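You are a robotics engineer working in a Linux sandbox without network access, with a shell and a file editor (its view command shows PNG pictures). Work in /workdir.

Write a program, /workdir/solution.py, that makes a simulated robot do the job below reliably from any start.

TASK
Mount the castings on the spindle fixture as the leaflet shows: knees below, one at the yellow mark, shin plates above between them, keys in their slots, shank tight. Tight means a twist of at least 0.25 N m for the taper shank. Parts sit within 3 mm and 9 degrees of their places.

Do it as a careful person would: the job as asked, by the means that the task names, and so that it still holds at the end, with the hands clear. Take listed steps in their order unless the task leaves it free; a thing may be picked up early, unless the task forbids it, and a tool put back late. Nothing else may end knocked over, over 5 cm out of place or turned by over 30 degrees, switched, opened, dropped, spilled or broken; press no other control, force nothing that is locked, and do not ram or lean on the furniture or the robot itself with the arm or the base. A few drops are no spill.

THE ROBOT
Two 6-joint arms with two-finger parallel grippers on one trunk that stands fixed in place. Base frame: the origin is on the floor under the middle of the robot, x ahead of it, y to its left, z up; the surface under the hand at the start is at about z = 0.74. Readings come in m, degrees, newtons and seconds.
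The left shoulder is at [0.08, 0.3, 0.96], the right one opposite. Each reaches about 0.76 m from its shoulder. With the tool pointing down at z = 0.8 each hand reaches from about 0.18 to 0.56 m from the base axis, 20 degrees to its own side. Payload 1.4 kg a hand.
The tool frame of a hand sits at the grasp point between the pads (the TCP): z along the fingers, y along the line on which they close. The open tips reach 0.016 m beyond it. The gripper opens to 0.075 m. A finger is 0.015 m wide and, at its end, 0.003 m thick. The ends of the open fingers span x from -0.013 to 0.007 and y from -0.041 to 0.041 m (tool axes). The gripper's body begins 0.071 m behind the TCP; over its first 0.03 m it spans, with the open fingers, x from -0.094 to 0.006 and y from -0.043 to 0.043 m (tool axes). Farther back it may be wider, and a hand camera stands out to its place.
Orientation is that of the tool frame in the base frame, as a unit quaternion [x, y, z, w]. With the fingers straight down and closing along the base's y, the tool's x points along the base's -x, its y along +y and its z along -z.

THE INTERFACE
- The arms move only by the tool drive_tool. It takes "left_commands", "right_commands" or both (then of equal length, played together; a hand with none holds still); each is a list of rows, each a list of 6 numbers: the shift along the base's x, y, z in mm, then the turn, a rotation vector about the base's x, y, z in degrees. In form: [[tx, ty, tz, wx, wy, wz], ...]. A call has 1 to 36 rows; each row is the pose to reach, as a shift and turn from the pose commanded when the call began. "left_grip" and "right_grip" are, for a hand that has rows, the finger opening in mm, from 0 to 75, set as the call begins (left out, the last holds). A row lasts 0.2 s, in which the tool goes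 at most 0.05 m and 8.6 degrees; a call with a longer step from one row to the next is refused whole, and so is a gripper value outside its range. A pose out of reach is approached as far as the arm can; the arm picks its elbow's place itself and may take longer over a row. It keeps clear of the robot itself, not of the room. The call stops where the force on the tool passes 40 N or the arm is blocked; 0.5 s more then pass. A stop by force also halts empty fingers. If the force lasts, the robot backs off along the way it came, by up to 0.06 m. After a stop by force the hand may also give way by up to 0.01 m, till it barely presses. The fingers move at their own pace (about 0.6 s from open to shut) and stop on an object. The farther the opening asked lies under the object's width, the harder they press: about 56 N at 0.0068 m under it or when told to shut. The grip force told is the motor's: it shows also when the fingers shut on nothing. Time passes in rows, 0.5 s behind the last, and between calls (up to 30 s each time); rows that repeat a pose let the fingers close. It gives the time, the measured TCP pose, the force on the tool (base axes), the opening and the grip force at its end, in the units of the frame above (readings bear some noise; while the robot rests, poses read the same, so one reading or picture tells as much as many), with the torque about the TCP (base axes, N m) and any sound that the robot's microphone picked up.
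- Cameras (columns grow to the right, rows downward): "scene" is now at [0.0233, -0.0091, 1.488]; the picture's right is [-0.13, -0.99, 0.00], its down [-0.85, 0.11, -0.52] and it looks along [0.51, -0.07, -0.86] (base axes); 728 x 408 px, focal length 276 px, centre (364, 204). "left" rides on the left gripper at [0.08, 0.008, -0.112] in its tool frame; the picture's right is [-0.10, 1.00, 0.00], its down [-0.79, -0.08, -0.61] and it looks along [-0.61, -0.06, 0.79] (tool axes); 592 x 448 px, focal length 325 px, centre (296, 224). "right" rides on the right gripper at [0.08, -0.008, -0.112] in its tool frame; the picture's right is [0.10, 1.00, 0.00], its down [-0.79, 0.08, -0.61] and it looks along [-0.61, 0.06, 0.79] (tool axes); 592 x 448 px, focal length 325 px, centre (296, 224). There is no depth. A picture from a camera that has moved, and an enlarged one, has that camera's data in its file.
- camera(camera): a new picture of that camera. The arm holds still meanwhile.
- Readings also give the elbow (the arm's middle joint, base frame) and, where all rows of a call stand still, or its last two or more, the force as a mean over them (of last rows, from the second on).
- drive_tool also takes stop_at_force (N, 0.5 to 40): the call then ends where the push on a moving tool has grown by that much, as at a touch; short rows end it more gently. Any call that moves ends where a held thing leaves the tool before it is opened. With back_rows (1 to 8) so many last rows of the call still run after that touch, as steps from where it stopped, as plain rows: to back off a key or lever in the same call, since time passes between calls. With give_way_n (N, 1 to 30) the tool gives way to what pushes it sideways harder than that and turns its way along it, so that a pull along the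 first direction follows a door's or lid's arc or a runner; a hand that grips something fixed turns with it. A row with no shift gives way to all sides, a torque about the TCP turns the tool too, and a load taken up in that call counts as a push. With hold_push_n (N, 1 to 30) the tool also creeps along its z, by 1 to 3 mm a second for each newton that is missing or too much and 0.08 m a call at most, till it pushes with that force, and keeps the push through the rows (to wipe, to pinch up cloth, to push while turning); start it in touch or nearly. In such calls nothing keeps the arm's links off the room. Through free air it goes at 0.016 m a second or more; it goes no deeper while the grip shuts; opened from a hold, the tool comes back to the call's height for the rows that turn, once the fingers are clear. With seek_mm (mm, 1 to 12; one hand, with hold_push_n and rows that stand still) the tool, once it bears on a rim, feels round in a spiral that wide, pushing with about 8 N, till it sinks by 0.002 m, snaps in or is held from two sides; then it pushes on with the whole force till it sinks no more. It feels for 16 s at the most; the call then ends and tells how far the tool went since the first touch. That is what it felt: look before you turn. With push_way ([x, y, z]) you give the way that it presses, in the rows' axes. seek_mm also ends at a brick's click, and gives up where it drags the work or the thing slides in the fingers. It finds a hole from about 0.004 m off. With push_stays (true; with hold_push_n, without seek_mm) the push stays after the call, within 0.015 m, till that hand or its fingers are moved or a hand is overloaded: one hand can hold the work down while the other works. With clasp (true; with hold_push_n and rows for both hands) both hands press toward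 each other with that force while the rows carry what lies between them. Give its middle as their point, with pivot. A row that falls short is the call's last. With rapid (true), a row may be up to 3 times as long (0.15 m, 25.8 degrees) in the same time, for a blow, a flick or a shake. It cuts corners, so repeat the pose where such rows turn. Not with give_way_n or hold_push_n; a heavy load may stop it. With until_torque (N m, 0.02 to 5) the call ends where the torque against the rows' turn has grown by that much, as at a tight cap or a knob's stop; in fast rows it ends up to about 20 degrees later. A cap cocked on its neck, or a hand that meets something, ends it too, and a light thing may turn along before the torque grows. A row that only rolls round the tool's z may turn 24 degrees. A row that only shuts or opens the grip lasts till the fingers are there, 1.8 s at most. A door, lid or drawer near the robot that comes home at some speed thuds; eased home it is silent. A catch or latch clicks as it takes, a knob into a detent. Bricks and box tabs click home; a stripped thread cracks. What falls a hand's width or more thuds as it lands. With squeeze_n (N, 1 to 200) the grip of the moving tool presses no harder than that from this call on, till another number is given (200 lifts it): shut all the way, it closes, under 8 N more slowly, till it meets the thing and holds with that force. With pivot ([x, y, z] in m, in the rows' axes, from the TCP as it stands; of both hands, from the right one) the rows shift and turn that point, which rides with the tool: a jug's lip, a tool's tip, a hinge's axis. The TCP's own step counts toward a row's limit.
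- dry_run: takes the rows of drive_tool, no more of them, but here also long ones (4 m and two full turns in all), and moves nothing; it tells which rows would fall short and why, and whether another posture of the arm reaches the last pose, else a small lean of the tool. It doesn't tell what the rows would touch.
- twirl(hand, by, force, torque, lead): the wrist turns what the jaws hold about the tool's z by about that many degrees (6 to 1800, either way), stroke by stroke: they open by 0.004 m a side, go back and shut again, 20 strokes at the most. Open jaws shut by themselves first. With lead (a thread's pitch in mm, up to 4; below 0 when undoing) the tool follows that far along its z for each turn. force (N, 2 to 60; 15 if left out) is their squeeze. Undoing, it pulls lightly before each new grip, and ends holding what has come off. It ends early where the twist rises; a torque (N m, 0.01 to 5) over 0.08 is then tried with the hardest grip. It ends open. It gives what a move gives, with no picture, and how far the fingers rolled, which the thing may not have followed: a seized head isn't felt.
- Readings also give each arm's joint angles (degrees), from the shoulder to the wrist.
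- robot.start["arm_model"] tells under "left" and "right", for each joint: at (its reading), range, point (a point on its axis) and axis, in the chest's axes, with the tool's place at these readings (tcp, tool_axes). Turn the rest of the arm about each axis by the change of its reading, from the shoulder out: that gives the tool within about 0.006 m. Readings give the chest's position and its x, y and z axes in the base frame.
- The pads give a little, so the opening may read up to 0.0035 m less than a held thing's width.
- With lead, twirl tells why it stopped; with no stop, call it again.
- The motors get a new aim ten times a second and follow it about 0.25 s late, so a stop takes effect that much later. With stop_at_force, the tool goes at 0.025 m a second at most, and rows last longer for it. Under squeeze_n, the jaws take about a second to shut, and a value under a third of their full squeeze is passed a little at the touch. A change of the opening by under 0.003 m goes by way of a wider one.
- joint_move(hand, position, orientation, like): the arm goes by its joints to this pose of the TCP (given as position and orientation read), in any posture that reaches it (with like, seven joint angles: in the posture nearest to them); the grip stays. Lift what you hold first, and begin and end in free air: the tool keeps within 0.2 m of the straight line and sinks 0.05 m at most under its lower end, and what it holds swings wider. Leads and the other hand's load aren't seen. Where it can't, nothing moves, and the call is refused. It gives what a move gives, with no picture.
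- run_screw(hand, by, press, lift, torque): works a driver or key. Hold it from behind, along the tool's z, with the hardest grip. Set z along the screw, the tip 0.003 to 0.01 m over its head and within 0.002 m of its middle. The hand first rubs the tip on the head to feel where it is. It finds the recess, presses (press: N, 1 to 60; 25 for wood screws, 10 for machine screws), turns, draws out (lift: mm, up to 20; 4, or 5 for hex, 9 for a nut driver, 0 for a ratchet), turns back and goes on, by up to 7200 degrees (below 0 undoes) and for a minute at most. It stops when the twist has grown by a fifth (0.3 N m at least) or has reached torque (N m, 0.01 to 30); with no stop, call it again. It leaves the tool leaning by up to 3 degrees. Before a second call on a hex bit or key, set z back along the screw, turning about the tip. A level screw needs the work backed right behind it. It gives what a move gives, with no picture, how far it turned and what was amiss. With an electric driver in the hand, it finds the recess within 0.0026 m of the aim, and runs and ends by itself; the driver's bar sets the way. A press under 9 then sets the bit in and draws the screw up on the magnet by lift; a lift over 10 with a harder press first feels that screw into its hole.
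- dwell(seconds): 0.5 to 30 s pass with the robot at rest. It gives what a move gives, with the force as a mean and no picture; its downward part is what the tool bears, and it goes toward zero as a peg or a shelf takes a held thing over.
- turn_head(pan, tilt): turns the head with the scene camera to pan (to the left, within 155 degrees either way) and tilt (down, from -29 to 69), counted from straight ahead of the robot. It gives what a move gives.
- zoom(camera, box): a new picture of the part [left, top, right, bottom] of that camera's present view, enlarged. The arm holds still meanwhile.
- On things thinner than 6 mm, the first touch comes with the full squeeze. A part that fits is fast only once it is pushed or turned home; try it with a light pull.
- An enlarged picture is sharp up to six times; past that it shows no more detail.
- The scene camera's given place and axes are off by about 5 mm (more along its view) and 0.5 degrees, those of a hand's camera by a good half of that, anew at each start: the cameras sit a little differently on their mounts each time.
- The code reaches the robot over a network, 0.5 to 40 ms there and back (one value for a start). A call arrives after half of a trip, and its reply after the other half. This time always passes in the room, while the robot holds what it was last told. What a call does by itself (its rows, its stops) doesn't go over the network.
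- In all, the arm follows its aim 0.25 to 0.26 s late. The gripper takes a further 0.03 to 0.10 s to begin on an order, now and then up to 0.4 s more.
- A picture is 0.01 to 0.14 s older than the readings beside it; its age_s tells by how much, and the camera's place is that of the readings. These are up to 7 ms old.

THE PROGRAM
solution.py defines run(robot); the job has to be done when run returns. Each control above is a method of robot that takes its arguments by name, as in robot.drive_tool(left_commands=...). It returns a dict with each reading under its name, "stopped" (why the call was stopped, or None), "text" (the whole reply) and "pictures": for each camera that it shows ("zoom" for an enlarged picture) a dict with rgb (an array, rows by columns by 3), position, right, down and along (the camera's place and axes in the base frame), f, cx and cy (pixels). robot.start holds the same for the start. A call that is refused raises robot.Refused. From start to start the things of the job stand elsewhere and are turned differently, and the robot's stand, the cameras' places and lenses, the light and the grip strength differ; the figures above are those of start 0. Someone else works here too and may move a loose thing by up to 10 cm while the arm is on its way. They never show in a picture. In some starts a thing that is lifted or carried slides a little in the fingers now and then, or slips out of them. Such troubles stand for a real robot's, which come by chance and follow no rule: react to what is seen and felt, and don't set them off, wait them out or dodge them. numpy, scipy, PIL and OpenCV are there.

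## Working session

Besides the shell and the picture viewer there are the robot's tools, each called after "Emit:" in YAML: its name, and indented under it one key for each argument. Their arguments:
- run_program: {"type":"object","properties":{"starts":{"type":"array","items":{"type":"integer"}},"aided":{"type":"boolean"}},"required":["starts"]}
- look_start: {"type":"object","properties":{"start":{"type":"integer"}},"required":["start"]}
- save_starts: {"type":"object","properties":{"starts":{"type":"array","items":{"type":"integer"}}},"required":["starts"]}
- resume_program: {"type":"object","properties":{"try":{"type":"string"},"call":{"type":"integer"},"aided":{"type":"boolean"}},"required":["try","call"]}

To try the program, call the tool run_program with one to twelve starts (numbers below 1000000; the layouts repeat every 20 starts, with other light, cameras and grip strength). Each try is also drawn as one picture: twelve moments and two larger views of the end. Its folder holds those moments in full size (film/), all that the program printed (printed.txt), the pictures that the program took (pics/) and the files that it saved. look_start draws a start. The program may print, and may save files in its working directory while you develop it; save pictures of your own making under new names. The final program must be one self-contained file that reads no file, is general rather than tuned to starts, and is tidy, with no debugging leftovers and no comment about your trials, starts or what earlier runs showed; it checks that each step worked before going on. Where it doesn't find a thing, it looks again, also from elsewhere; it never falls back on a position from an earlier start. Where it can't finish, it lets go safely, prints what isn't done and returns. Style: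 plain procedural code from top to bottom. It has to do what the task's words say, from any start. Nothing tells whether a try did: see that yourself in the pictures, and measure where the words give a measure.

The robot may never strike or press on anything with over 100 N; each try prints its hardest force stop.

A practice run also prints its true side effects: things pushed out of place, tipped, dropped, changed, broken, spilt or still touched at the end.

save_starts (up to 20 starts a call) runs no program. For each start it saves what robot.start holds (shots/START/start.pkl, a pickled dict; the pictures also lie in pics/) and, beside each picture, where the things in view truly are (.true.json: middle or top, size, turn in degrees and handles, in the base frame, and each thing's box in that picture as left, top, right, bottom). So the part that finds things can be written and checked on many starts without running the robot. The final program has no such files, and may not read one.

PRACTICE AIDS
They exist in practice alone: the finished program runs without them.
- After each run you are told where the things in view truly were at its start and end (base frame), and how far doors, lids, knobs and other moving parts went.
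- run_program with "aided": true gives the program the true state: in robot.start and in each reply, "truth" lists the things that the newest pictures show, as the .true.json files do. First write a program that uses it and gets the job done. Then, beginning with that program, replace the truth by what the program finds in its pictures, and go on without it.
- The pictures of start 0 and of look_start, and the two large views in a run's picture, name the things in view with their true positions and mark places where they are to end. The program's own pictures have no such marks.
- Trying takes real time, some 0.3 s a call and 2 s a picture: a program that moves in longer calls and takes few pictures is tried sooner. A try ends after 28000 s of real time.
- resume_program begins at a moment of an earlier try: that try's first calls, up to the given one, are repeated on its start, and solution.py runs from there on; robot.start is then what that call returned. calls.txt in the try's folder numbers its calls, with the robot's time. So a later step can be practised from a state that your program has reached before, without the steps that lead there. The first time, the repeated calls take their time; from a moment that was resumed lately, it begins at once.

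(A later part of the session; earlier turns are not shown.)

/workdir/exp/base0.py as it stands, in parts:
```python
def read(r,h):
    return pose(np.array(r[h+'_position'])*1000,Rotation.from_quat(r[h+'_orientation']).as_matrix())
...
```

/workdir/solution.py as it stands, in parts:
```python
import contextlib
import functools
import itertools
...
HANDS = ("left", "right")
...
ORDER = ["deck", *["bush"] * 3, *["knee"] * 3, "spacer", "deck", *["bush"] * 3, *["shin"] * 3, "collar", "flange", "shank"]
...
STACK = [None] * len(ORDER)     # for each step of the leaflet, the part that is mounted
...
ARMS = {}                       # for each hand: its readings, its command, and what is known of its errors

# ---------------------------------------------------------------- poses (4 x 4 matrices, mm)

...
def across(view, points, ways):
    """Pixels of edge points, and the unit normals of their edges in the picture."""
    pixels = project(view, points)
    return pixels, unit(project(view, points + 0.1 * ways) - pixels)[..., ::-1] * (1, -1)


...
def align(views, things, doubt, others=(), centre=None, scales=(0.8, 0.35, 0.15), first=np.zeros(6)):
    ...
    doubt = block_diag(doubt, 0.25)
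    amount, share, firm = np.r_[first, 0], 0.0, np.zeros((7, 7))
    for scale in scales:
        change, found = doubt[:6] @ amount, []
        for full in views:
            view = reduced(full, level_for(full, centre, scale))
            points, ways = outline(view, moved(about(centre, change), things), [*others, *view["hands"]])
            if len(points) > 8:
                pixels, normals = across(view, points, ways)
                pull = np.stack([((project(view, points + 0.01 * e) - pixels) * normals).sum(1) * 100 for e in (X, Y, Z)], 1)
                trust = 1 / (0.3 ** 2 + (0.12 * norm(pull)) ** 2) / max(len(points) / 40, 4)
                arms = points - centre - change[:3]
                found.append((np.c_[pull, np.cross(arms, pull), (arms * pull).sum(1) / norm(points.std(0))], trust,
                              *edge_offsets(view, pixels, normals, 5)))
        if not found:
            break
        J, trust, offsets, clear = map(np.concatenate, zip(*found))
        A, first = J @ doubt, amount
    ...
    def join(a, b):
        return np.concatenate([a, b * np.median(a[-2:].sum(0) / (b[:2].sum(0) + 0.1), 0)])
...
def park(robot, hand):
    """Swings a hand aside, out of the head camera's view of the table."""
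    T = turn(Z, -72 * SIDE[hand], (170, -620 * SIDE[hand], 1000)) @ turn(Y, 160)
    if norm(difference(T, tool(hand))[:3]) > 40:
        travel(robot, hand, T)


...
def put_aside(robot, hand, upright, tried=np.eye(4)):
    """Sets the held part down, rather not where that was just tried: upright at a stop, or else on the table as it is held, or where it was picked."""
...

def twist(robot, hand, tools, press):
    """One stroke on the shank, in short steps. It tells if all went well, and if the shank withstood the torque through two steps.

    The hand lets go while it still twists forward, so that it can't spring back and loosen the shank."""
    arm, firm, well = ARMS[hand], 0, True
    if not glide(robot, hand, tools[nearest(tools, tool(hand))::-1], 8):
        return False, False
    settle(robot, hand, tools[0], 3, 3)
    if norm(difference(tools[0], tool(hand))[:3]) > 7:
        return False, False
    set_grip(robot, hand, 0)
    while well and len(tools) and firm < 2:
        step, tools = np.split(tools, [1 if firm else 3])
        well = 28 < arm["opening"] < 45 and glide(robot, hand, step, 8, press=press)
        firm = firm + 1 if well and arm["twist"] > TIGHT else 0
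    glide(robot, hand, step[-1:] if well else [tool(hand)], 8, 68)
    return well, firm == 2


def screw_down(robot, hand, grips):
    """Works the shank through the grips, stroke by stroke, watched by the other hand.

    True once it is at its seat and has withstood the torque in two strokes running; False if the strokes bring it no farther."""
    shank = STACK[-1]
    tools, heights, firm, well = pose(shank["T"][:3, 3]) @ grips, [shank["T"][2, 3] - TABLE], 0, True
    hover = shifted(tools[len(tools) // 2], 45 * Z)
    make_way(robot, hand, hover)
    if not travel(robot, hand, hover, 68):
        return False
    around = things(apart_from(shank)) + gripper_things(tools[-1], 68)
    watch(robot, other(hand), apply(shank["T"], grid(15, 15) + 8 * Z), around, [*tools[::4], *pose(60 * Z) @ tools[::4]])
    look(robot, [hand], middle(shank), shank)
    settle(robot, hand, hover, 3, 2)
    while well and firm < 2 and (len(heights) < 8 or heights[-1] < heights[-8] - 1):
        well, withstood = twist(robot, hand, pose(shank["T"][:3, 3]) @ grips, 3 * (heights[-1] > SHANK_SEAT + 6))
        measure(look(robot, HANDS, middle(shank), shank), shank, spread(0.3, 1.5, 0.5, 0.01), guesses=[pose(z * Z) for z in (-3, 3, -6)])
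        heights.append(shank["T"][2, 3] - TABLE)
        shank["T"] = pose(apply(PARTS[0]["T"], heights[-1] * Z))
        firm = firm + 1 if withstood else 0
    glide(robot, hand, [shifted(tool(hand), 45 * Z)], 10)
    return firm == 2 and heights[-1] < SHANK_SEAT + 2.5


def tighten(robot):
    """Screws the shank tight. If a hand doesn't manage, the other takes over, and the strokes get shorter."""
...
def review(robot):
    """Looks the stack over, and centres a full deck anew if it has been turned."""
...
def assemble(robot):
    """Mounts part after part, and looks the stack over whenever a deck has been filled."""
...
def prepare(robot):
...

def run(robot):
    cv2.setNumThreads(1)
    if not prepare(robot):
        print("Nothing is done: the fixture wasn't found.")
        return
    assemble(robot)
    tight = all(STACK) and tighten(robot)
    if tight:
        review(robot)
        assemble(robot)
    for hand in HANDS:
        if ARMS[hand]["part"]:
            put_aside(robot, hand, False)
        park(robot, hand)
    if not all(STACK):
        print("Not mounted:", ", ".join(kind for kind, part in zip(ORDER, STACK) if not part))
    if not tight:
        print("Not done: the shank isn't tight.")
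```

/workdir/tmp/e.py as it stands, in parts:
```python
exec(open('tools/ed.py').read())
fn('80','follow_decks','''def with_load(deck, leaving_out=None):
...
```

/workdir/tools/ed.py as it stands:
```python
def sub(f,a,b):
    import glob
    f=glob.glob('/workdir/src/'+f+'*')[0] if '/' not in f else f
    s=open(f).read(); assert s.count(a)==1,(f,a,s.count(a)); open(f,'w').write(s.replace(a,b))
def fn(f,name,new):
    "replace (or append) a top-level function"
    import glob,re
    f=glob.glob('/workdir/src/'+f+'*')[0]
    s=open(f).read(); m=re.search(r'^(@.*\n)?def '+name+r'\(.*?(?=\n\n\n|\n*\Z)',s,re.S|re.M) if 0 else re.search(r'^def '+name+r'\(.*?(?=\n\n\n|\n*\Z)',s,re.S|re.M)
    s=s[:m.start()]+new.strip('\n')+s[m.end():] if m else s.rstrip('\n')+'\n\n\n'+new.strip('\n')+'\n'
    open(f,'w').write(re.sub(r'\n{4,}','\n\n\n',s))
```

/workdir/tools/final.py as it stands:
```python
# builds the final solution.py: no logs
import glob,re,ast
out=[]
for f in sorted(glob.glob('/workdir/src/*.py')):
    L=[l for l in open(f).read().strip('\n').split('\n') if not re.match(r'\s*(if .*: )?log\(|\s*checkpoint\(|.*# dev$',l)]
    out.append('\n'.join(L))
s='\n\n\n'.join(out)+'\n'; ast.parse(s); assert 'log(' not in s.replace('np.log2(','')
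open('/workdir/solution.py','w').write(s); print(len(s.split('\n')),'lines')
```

```bash
cd /workdir; python3 - <<'E'
exec(open('tools/ed.py').read())
sub('00','import contextlib\n','''"""Mounts decks, bushes and castings on the spindle fixture in the leaflet's order, and screws the taper shank tight.

The parts are found and measured by matching the edges of their shapes to pictures. The same matching tells how far each
hand is from where its motors read it. Lengths are in mm and poses are 4 x 4 matrices in the base frame.
"""
import contextlib
''')
sub('10','poses (4 x 4 matrices, mm)','poses')
sub('50','''    pixels, normals = across(view, points, ways)
    k = np.round''','''    normals = across(view, points, ways)[1]
    k = np.round''')
sub('85','def twist(robot','def one_stroke(robot')
sub('85','= twist(robot','= one_stroke(robot')
fn('90','run','''
def run(robot):
    cv2.setNumThreads(1)
    tight = False
    try:
        if not prepare(robot):
            print("Nothing is done: the fixture wasn't found.")
            return
        assemble(robot)
        tight = all(STACK) and tighten(robot)
        if tight:
            review(robot)
            assemble(robot)
    except robot.Refused as refusal:
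        print("The robot refused to go on:", refusal)
    for hand in HANDS:
        with contextlib.suppress(robot.Refused):
            if ARMS[hand]["part"]:
                put_aside(robot, hand, False)
            park(robot, hand)
    if not all(STACK):
        print("Not mounted:", ", ".join(kind for kind, part in zip(ORDER, STACK) if not part))
    if not tight:
        print("Not done: the shank isn't tight.")
    if tight and all(STACK):
        print("Done: all parts are mounted and the shank is tight.")
''')
E
python3 tools/final.py; python3 tmp/lint.py | grep -v shadows; tail -22 runs/037_start179/calls.txt | head -8 | cut -c1-200; sed -n '/^# -* matching shapes/,/^def align/p;/^def search/,/^# -* choosing/p' solution.py
```

```text
2051 lines
unused top ['run']
156 4
670 1156.6 s drive_tool
671 1157.6 s drive_tool
672 1158.7 s drive_tool
673 1158.7 s zoom
674 1158.7 s zoom
675 1161.1 s drive_tool
676 1162.2 s drive_tool
677 1163.4 s drive_tool
# ---------------------------------------------------------------- matching shapes to pictures

def project(view, points):
    c = apply(inv(view["T"]), points)
    return view["centre"] + view["f"] * c[..., :2] / np.maximum(c[..., 2:], 1)


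def inside(view, pixels, margin=3):
    return ((pixels > margin) & (pixels < np.array(view["rgb"].shape[1::-1]) - 1 - margin)).all(-1)


def hidden(eye, points, things):
    """Which points lie behind one of the things, each a shape and its pose."""
    out = np.zeros(len(points), bool)
    for shape, T in things:
        e = apply(inv(T), eye)
        rays, to_middle = (points - eye) @ T[:3, :3], shape["middle"] - e
        reach = norm(rays)
        ahead = np.clip(rays @ to_middle / reach, 0, reach)
        near = np.flatnonzero(~out & (norm(rays * (ahead / reach)[:, None] - to_middle) < shape["radius"]))
        if len(near):
            faces = shape["faces"] - e
            cones = np.linalg.inv(faces[(faces[:, 0] * shape["normal"]).sum(1) < -0.01]).astype("f4")
            rays = (rays * (1 - 0.7 / reach)[:, None])[near].astype("f4")
            a, b, c = (rays @ cones[:, :, k].T for k in range(3))
            out[near] = ((np.minimum(np.minimum(a, b), c) > 1e-4) & (a + b + c > 1)).any(1)
    return out


def outline(view, things, others=(), most=700):
    """Points and directions of those edges of the things that show in the view."""
    eye, points, ways = view["T"][:3, 3], [], []
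    for shape, T in things:
        rays = apply(inv(T), eye) - shape["points"]
        one, other = np.einsum("ij,ij->i", rays, shape["one"]) > 0, np.einsum("ij,ij->i", rays, shape["other"]) > 0
        shows = (one != other) | (shape["sharp"] & one)
        points.append(apply(T, shape["points"][shows]))
        ways.append(shape["way"][shows] @ T[:3, :3].T)
    points, ways = np.concatenate(points), np.concatenate(ways)
    keep = np.flatnonzero(inside(view, project(view, points)) & (abs((unit(points - eye) * ways).sum(1)) < 0.97))
    keep = np.random.default_rng(0).permutation(keep)[:most * 2]
    keep = keep[~hidden(eye, points[keep], [*things, *others])][:most]
    return points[keep], ways[keep]


def across(view, points, ways):
    """Pixels of edge points, and the unit normals of their edges in the picture."""
    pixels = project(view, points)
    return pixels, unit(project(view, points + 0.1 * ways) - pixels)[..., ::-1] * (1, -1)


def reduced(view, level):
    """The view at half its size for each level, with its gradients."""
    if level not in view["levels"]:
        rgb = np.sqrt(view["rgb"].astype("f4") + 10) * 21
        for _ in range(level):
            rgb = cv2.pyrDown(rgb)
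        rgb = cv2.GaussianBlur(rgb, (0, 0), 0.5 if level else 0.9)
        gx, gy = cv2.Scharr(rgb, -1, 1, 0) / 32, cv2.Scharr(rgb, -1, 0, 1) / 32
        best = (gx ** 2 + gy ** 2).argmax(2)[..., None]
        slope = np.concatenate([np.take_along_axis(g, best, 2) for g in (gx, gy)], 2)
        view["levels"][level] = dict(rgb=rgb, slope=slope, f=view["f"] / 2 ** level, centre=view["centre"] / 2 ** level)
    view["levels"][level].update(T=view["T"], hands=view["hands"])
    return view["levels"][level]


def level_for(view, point, mm_a_pixel):
    return int(np.clip(np.round(np.log2(mm_a_pixel * view["f"] / norm(point - view["T"][:3, 3]))), 0, 3))


def edge_offsets(view, pixels, normals, span):
    """How far along each normal the picture has edges, and how clear these are."""
    steps = np.arange(-span - 3, span + 4)
    at = (pixels[:, None] + normals[:, None] * steps[:, None]).astype("f4")
    tangent = (normals[:, None, ::-1] * (1.5, -1.5)).astype("f4")
    g = sum(cv2.remap(view["slope"], at + k * tangent, None, cv2.INTER_LINEAR) for k in (-1, 0, 1)) / 3
    m = abs((g * normals[:, None]).sum(2))
    left, mid, right = m[:, 2:-4], m[:, 3:-3], m[:, 4:-2]
    rise = np.maximum(mid - np.minimum(m[:, :-6], m[:, 6:]) - 0.3, 0)
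    peak = (mid > left) & (mid >= right) & (mid > 0.92 * norm(g[:, 3:-3]))
    offsets = steps[3:-3] + peak * 0.5 * (right - left) / np.maximum(2 * mid - left - right, 1e-6)
    return offsets, peak * rise / (rise + 0.8)


def moved(D, things):
    return [(shape, D @ T) for shape, T in things]


def align(views, things, doubt, others=(), centre=None, scales=(0.8, 0.35, 0.15), first=np.zeros(6)):
def search(view, things, reach, others=(), level=False, most=400):
    """The shift, across the view or level, that best lays the things on the view's edges, and its score."""
    points, ways = outline(view, things, others, most)
    if len(points) < 12:
        return np.eye(4), 0.0
    ray = points.mean(0) - view["T"][:3, 3]
    right = unit(np.cross(view["T"][:3, 1], ray))
    shifts = grid(reach, 1.5 * norm(ray) / view["f"], (X, Y) if level else (right, np.cross(unit(ray), right)))
    scores = edge_scores(view, points, ways, shifts)
    best = np.argmax(scores * (1 - 0.12 * (norm(shifts) / reach) ** 2))
    return pose(shifts[best]), scores[best]


# ---------------------------------------------------------------- finding the parts on the table

ALOFT = 45     # a part whose middle is higher above the table lies on the stack


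def on_level(view, pixels, z):
    """Where the rays through the pixels come down to the height z."""
    rays = np.c_[(pixels - view["centre"]) / view["f"], np.ones(len(pixels))] @ view["T"][:3, :3].T
    return view["T"][:3, 3] + rays * (z - view["T"][2, 3]) / rays[:, 2:]


def stitched(tiles):
    """Two rows of three enlargements as one view, with their exposures evened out."""
    def join(a, b):
        return np.concatenate([a, b * np.median(a[-2:].sum(0) / (b[:2].sum(0) + 0.1), 0)])
    rows = [functools.reduce(join, [tile["rgb"].astype("f4").swapaxes(0, 1) for tile in tiles[k:k + 3]]).swapaxes(0, 1) for k in (0, 3)]
    return dict(tiles[0], rgb=join(*rows), levels={})


def covered(view, parts, grow):
    """The pixels that the parts account for: all of a small part, the edges and labels of one that may bear others."""
    mask = np.zeros(view["rgb"].shape[:2], "u1")
    for shape, T in things(parts) + view["hands"]:
        if "labels" in shape:
            mask[tuple(project(view, outline(view, [(shape, T)], (), 3000)[0]).round().astype(int).T[::-1])] = 1
        for face in project(view, apply(T, shape.get("labels", shape["faces"]))).round().astype("i4"):
            cv2.fillConvexPoly(mask, face, 1)
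    return cv2.dilate(mask, np.ones((grow, grow))) > 0


def morphed(mask, operation, size):
    return cv2.morphologyEx(mask.astype("u1"), operation, np.ones((size, size))) > 0


def colours(view):
    """Where the view is yellow, red and blue, and where it has edges."""
    red, green, blue = cv2.split(view["rgb"] / np.median(view["rgb"][::8, ::8], (0, 1)))
    return np.minimum(red, green) > 1.15 * blue, red > 1.25 * green, blue > 1.12 * red, norm(view["slope"]) > 6


def hull(mask):
    return cv2.fillConvexPoly(np.zeros(mask.shape, "u1"), cv2.convexHull(np.argwhere(mask)[:, ::-1]), 1) > 0


def regions(view):
    """The free table top in an overview, and the bulky white or yellow things that stand at its back."""
    labels = cv2.connectedComponents((~morphed(norm(view["slope"]) > 2.5, cv2.MORPH_CLOSE, 7)).astype("u1"), connectivity=4)[1]
    central = labels[tuple(project(view, grid(100, 4) * (1, 4, 0) + (460, 0, TABLE)).astype(int).T[::-1])]
    bare = np.isin(labels, central[central > 0])
    white = morphed(view["rgb"][..., 1] > 1.13 * np.median(view["rgb"][bare, 1]), cv2.MORPH_CLOSE, 7).astype("u1")
    white[0] = 1
    cv2.drawContours(white, cv2.findContours(white, cv2.RETR_EXTERNAL, cv2.CHAIN_APPROX_SIMPLE)[0], -1, 1, -1)
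    yellow = morphed(morphed(colours(view)[0], cv2.MORPH_OPEN, 3), cv2.MORPH_CLOSE, 51)
    foreign = np.zeros(bare.shape, bool)
    for mask, size in ((white, 31), (yellow, 5)):
        labels = cv2.connectedComponents(morphed(mask, cv2.MORPH_OPEN, size).astype("u1"))[1]
        for k in set(labels[:40].ravel()) - {0}:
            foreign |= hull(labels == k)
    return dict(table=morphed(hull(bare), cv2.MORPH_ERODE, 5) & ~morphed(foreign, cv2.MORPH_DILATE, 11), foreign=foreign)


def patches(full, kind, known):
    """Patches of the kind's colour, or else of edges, that neither the known parts nor the foreign things account for."""
    view = reduced(full, 1)
    mask = colours(view)[dict(fixture=0, tray=1, deck=2).get(kind, 3)] & full.get("table", True) & ~covered(view, known, 5)
    mask = morphed(mask, cv2.MORPH_CLOSE, 9)
    labels = cv2.connectedComponents(mask.astype("u1"))[1]
    labels *= morphed(mask, cv2.MORPH_OPEN, 3)
    return [np.argwhere(labels == k)[:, ::-1] for k in np.flatnonzero(np.bincount(labels.ravel()) > 25)[1:]]


def spots(full, kind, known):
    """Places where a part of this kind may be, those with the broadest patches first. On the shiny fixture a patch says less."""
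    shape, found = SHAPES[kind], []
    for pixels in patches(full, kind, known):
        points = on_level(reduced(full, 1), pixels, TABLE + (MARK if kind == "fixture" else shape["middle"])[2])
        while len(points) > 25:
            centre = points[points[:, 0].argmin()]
            for _ in range(4):
                near = norm(points - centre) < (shape["radius"] + 8 if kind in ("tray", "deck") else 30)
                centre = points[near].mean(0)
            if near.sum() > (300 if kind in ("tray", "deck") else 30):
                shiny = bool(known) and (abs(apply(inv(known[0]["T"]), centre)[:2]) < 95).all()
                found.append((near.sum() * np.linalg.eigvalsh(np.cov(points[near].T))[1] / (1 + 4 * shiny), centre))
            points = points[~near]
    return [centre for _, centre in sorted(found, key=lambda spot: -spot[0])]


def resting(kind, R, spot, known):
    """The pose of a part that is turned by R and rests with its middle over the spot."""
    ground = TABLE
    for part in known:
        half, top = dict(fixture=((85, 85), 10), tray=((80, 128), 8)).get(part["kind"], ((0, 0), 0))
        if (abs(apply(inv(part["T"]), spot)[:2]) < half).all():
            ground = TABLE + top
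    shape = SHAPES[kind]
    return pose((*(spot - R @ shape["middle"])[:2], ground - (shape["corners"] @ R[2]).min()), R)


def attitudes(kind, fallen):
    """The ways in which a part may be turned: upright, or else lying in any other way."""
    step, sector = dict(fixture=8, tray=5, deck=6).get(kind, 15), 360 // len(symmetries(kind))
    if not fallen:
        return [rot(Z * a * RAD) for a in range(0, sector, step)]
    ups = [(lean, way) for lean in range(18, 181, 18) for way in np.linspace(0, sector, int(sector / 18.1 * np.sin(lean * RAD)) + 2)[1:]]
    return [rot(Z * a * RAD) @ rot(Y * lean * RAD) @ rot(Z * way * RAD) for lean, way in ups for a in range(0, 360, step)]


def likeness(full, part, share, known):
    """The share of a part's edges that were found, more or less as its shade and its place speak for it."""
    view = reduced(full, 1)
    points = outline(view, things([part]), (), 200)[0]
    free = ~hidden(view["T"][:3, 3], points, things(known) + view["hands"])
    sunk = apply(part["T"], SHAPES[part["kind"]]["corners"])[:, 2].min() < TABLE - 8
    if sunk or free.sum() < 15 or any(norm(middle(part) - middle(other)) < 18 for other in known if other["kind"] != "tray"):
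        return 0.0
    u, v = project(view, 0.75 * points[free] + 0.25 * points[free].mean(0)).round().astype(int).T
    shade = np.percentile(view["rgb"][v, u, 1], 70) / np.median(view["rgb"][::8, ::8, 1])
    in_cup = part["kind"] in CASTINGS and part["T"][2, 2] > 0.99 and any(
        norm(apply(tray["T"], CUPS) - part["T"][:3, 3]).min() < 4 for tray in known if tray["kind"] == "tray")
    new = ~covered(view, known, 3)[tuple(project(view, points[free]).round().astype(int).T[::-1])]
    return share * np.interp(new.sum() / len(points), (0, 0.2, 0.45), (0, 0.7, 1)) + 0.12 * in_cup - 0.25 * (part["kind"] == "bush" and shade < 1.1)


def slid(views, shape, T, ray):
    """The pose along the ray at which the shape fits the views best."""
    shifts, scores = np.outer(np.linspace(-50, 50, 51), ray), np.zeros(51)
    for view in views:
        points, ways = outline(view, [(shape, T)], view["hands"], 150)
        scores += edge_scores(view, points, ways, shifts) if len(points) > 12 else 0
    return shifted(T, shifts[np.argmax((scores + 0.01) * (1 - 0.15 * norm(shifts) / 50))])


def matches(views, kind, places, known, turns):
    """Parts of this kind as they fit the views near the places, the best first. At a high place a part lies on the stack."""
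    shape, others = SHAPES[kind], things(known)
    large, aloft, fits = shape["radius"] > 60, places[0][2] > TABLE + ALOFT, []
    coarse = [reduced(view, level_for(view, places[0], 2.6 if large else 1.3)) for view in views]
    coarse = [dict(each, maps=np.where(np.pad(covered(each, known, 3), 1), np.float32(0.3), edge_maps(each))) for each in coarse]
    for view, masked in zip(views, coarse):
        trials = []
        for spot in places:
            here = []
            for R in turns:
                T = pose(spot - R @ (MARK if kind == "fixture" else shape["middle"]), R) if aloft or kind == "fixture" else resting(kind, R, spot, known)
                D, score = search(masked, [(shape, T)], 90 if aloft else 40 if len(turns) < 300 else 28, (), not aloft, 120)
                here.append((score, D @ T))
            trials += sorted(here, key=lambda trial: -trial[0])[:2 + len(turns) // 50]
        for share, T in sorted(trials, key=lambda trial: -trial[0])[:30]:
            T = T if aloft else resting(kind, T[:3, :3], apply(T, shape["middle"]), [] if large else known)
            doubt = spread(5, 1, 0.2, 10) if T[2, 2] > 0.99 and len(views) == 1 else spread(5, 5, 12, 12)
            T = align([view], [(shape, T)], doubt, others, scales=(2.6 if large else 1.3, 1.3))[0] @ T
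            if len(views) > 1:
                T = slid(coarse, shape, T, unit(apply(T, shape["middle"]) - view["T"][:3, 3]))
            D, share, _ = align(views, [(shape, T)], doubt, others, scales=(2.6, 1.3, 0.7, 0.7)[len(views) == 1:])
            fits.append(dict(kind=kind, T=D @ T))
            fits[-1]["score"] = max(likeness(each, fits[-1], share, known) for each in views)
    return sorted(fits, key=lambda part: -part["score"])


def find(view, kind, count, known):
    """Up to so many more upright parts of this kind in the overview."""
    found = []
    for enough in dict(tray=(0.4, 0.3), knee=(0.6, 0.6)).get(kind, (0.6, 0.52)):
        places = spots(view, kind, known + found)[:30] if len(found) < count else []
        for part in matches([view], kind, places, known + found, attitudes(kind, False)) if places else ():
            if len(found) < count and part["score"] > enough and all(
                    norm(middle(part) - middle(other)) > 0.8 * SHAPES[kind]["radius"] for other in found):
                found.append(part)
    return found


def clutter(full):
    """Points on the near sides of the foreign things."""
    columns = np.flatnonzero(full["foreign"].any(0))[::3]
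    rows = len(full["foreign"]) - full["foreign"][::-1, columns].argmax(0)
    feet = on_level(reduced(full, 1), np.c_[columns, rows], TABLE)
    return np.concatenate([feet + (0.15 * z, 0, z) for z in range(0, 200, 6)])


# ---------------------------------------------------------------- choosing grasps, and stops on the way to change them
```

```bash
cd /workdir; cp solution.py tmp/final_038.py; cp -r src tmp/src_038
```

```text
(no output)
```

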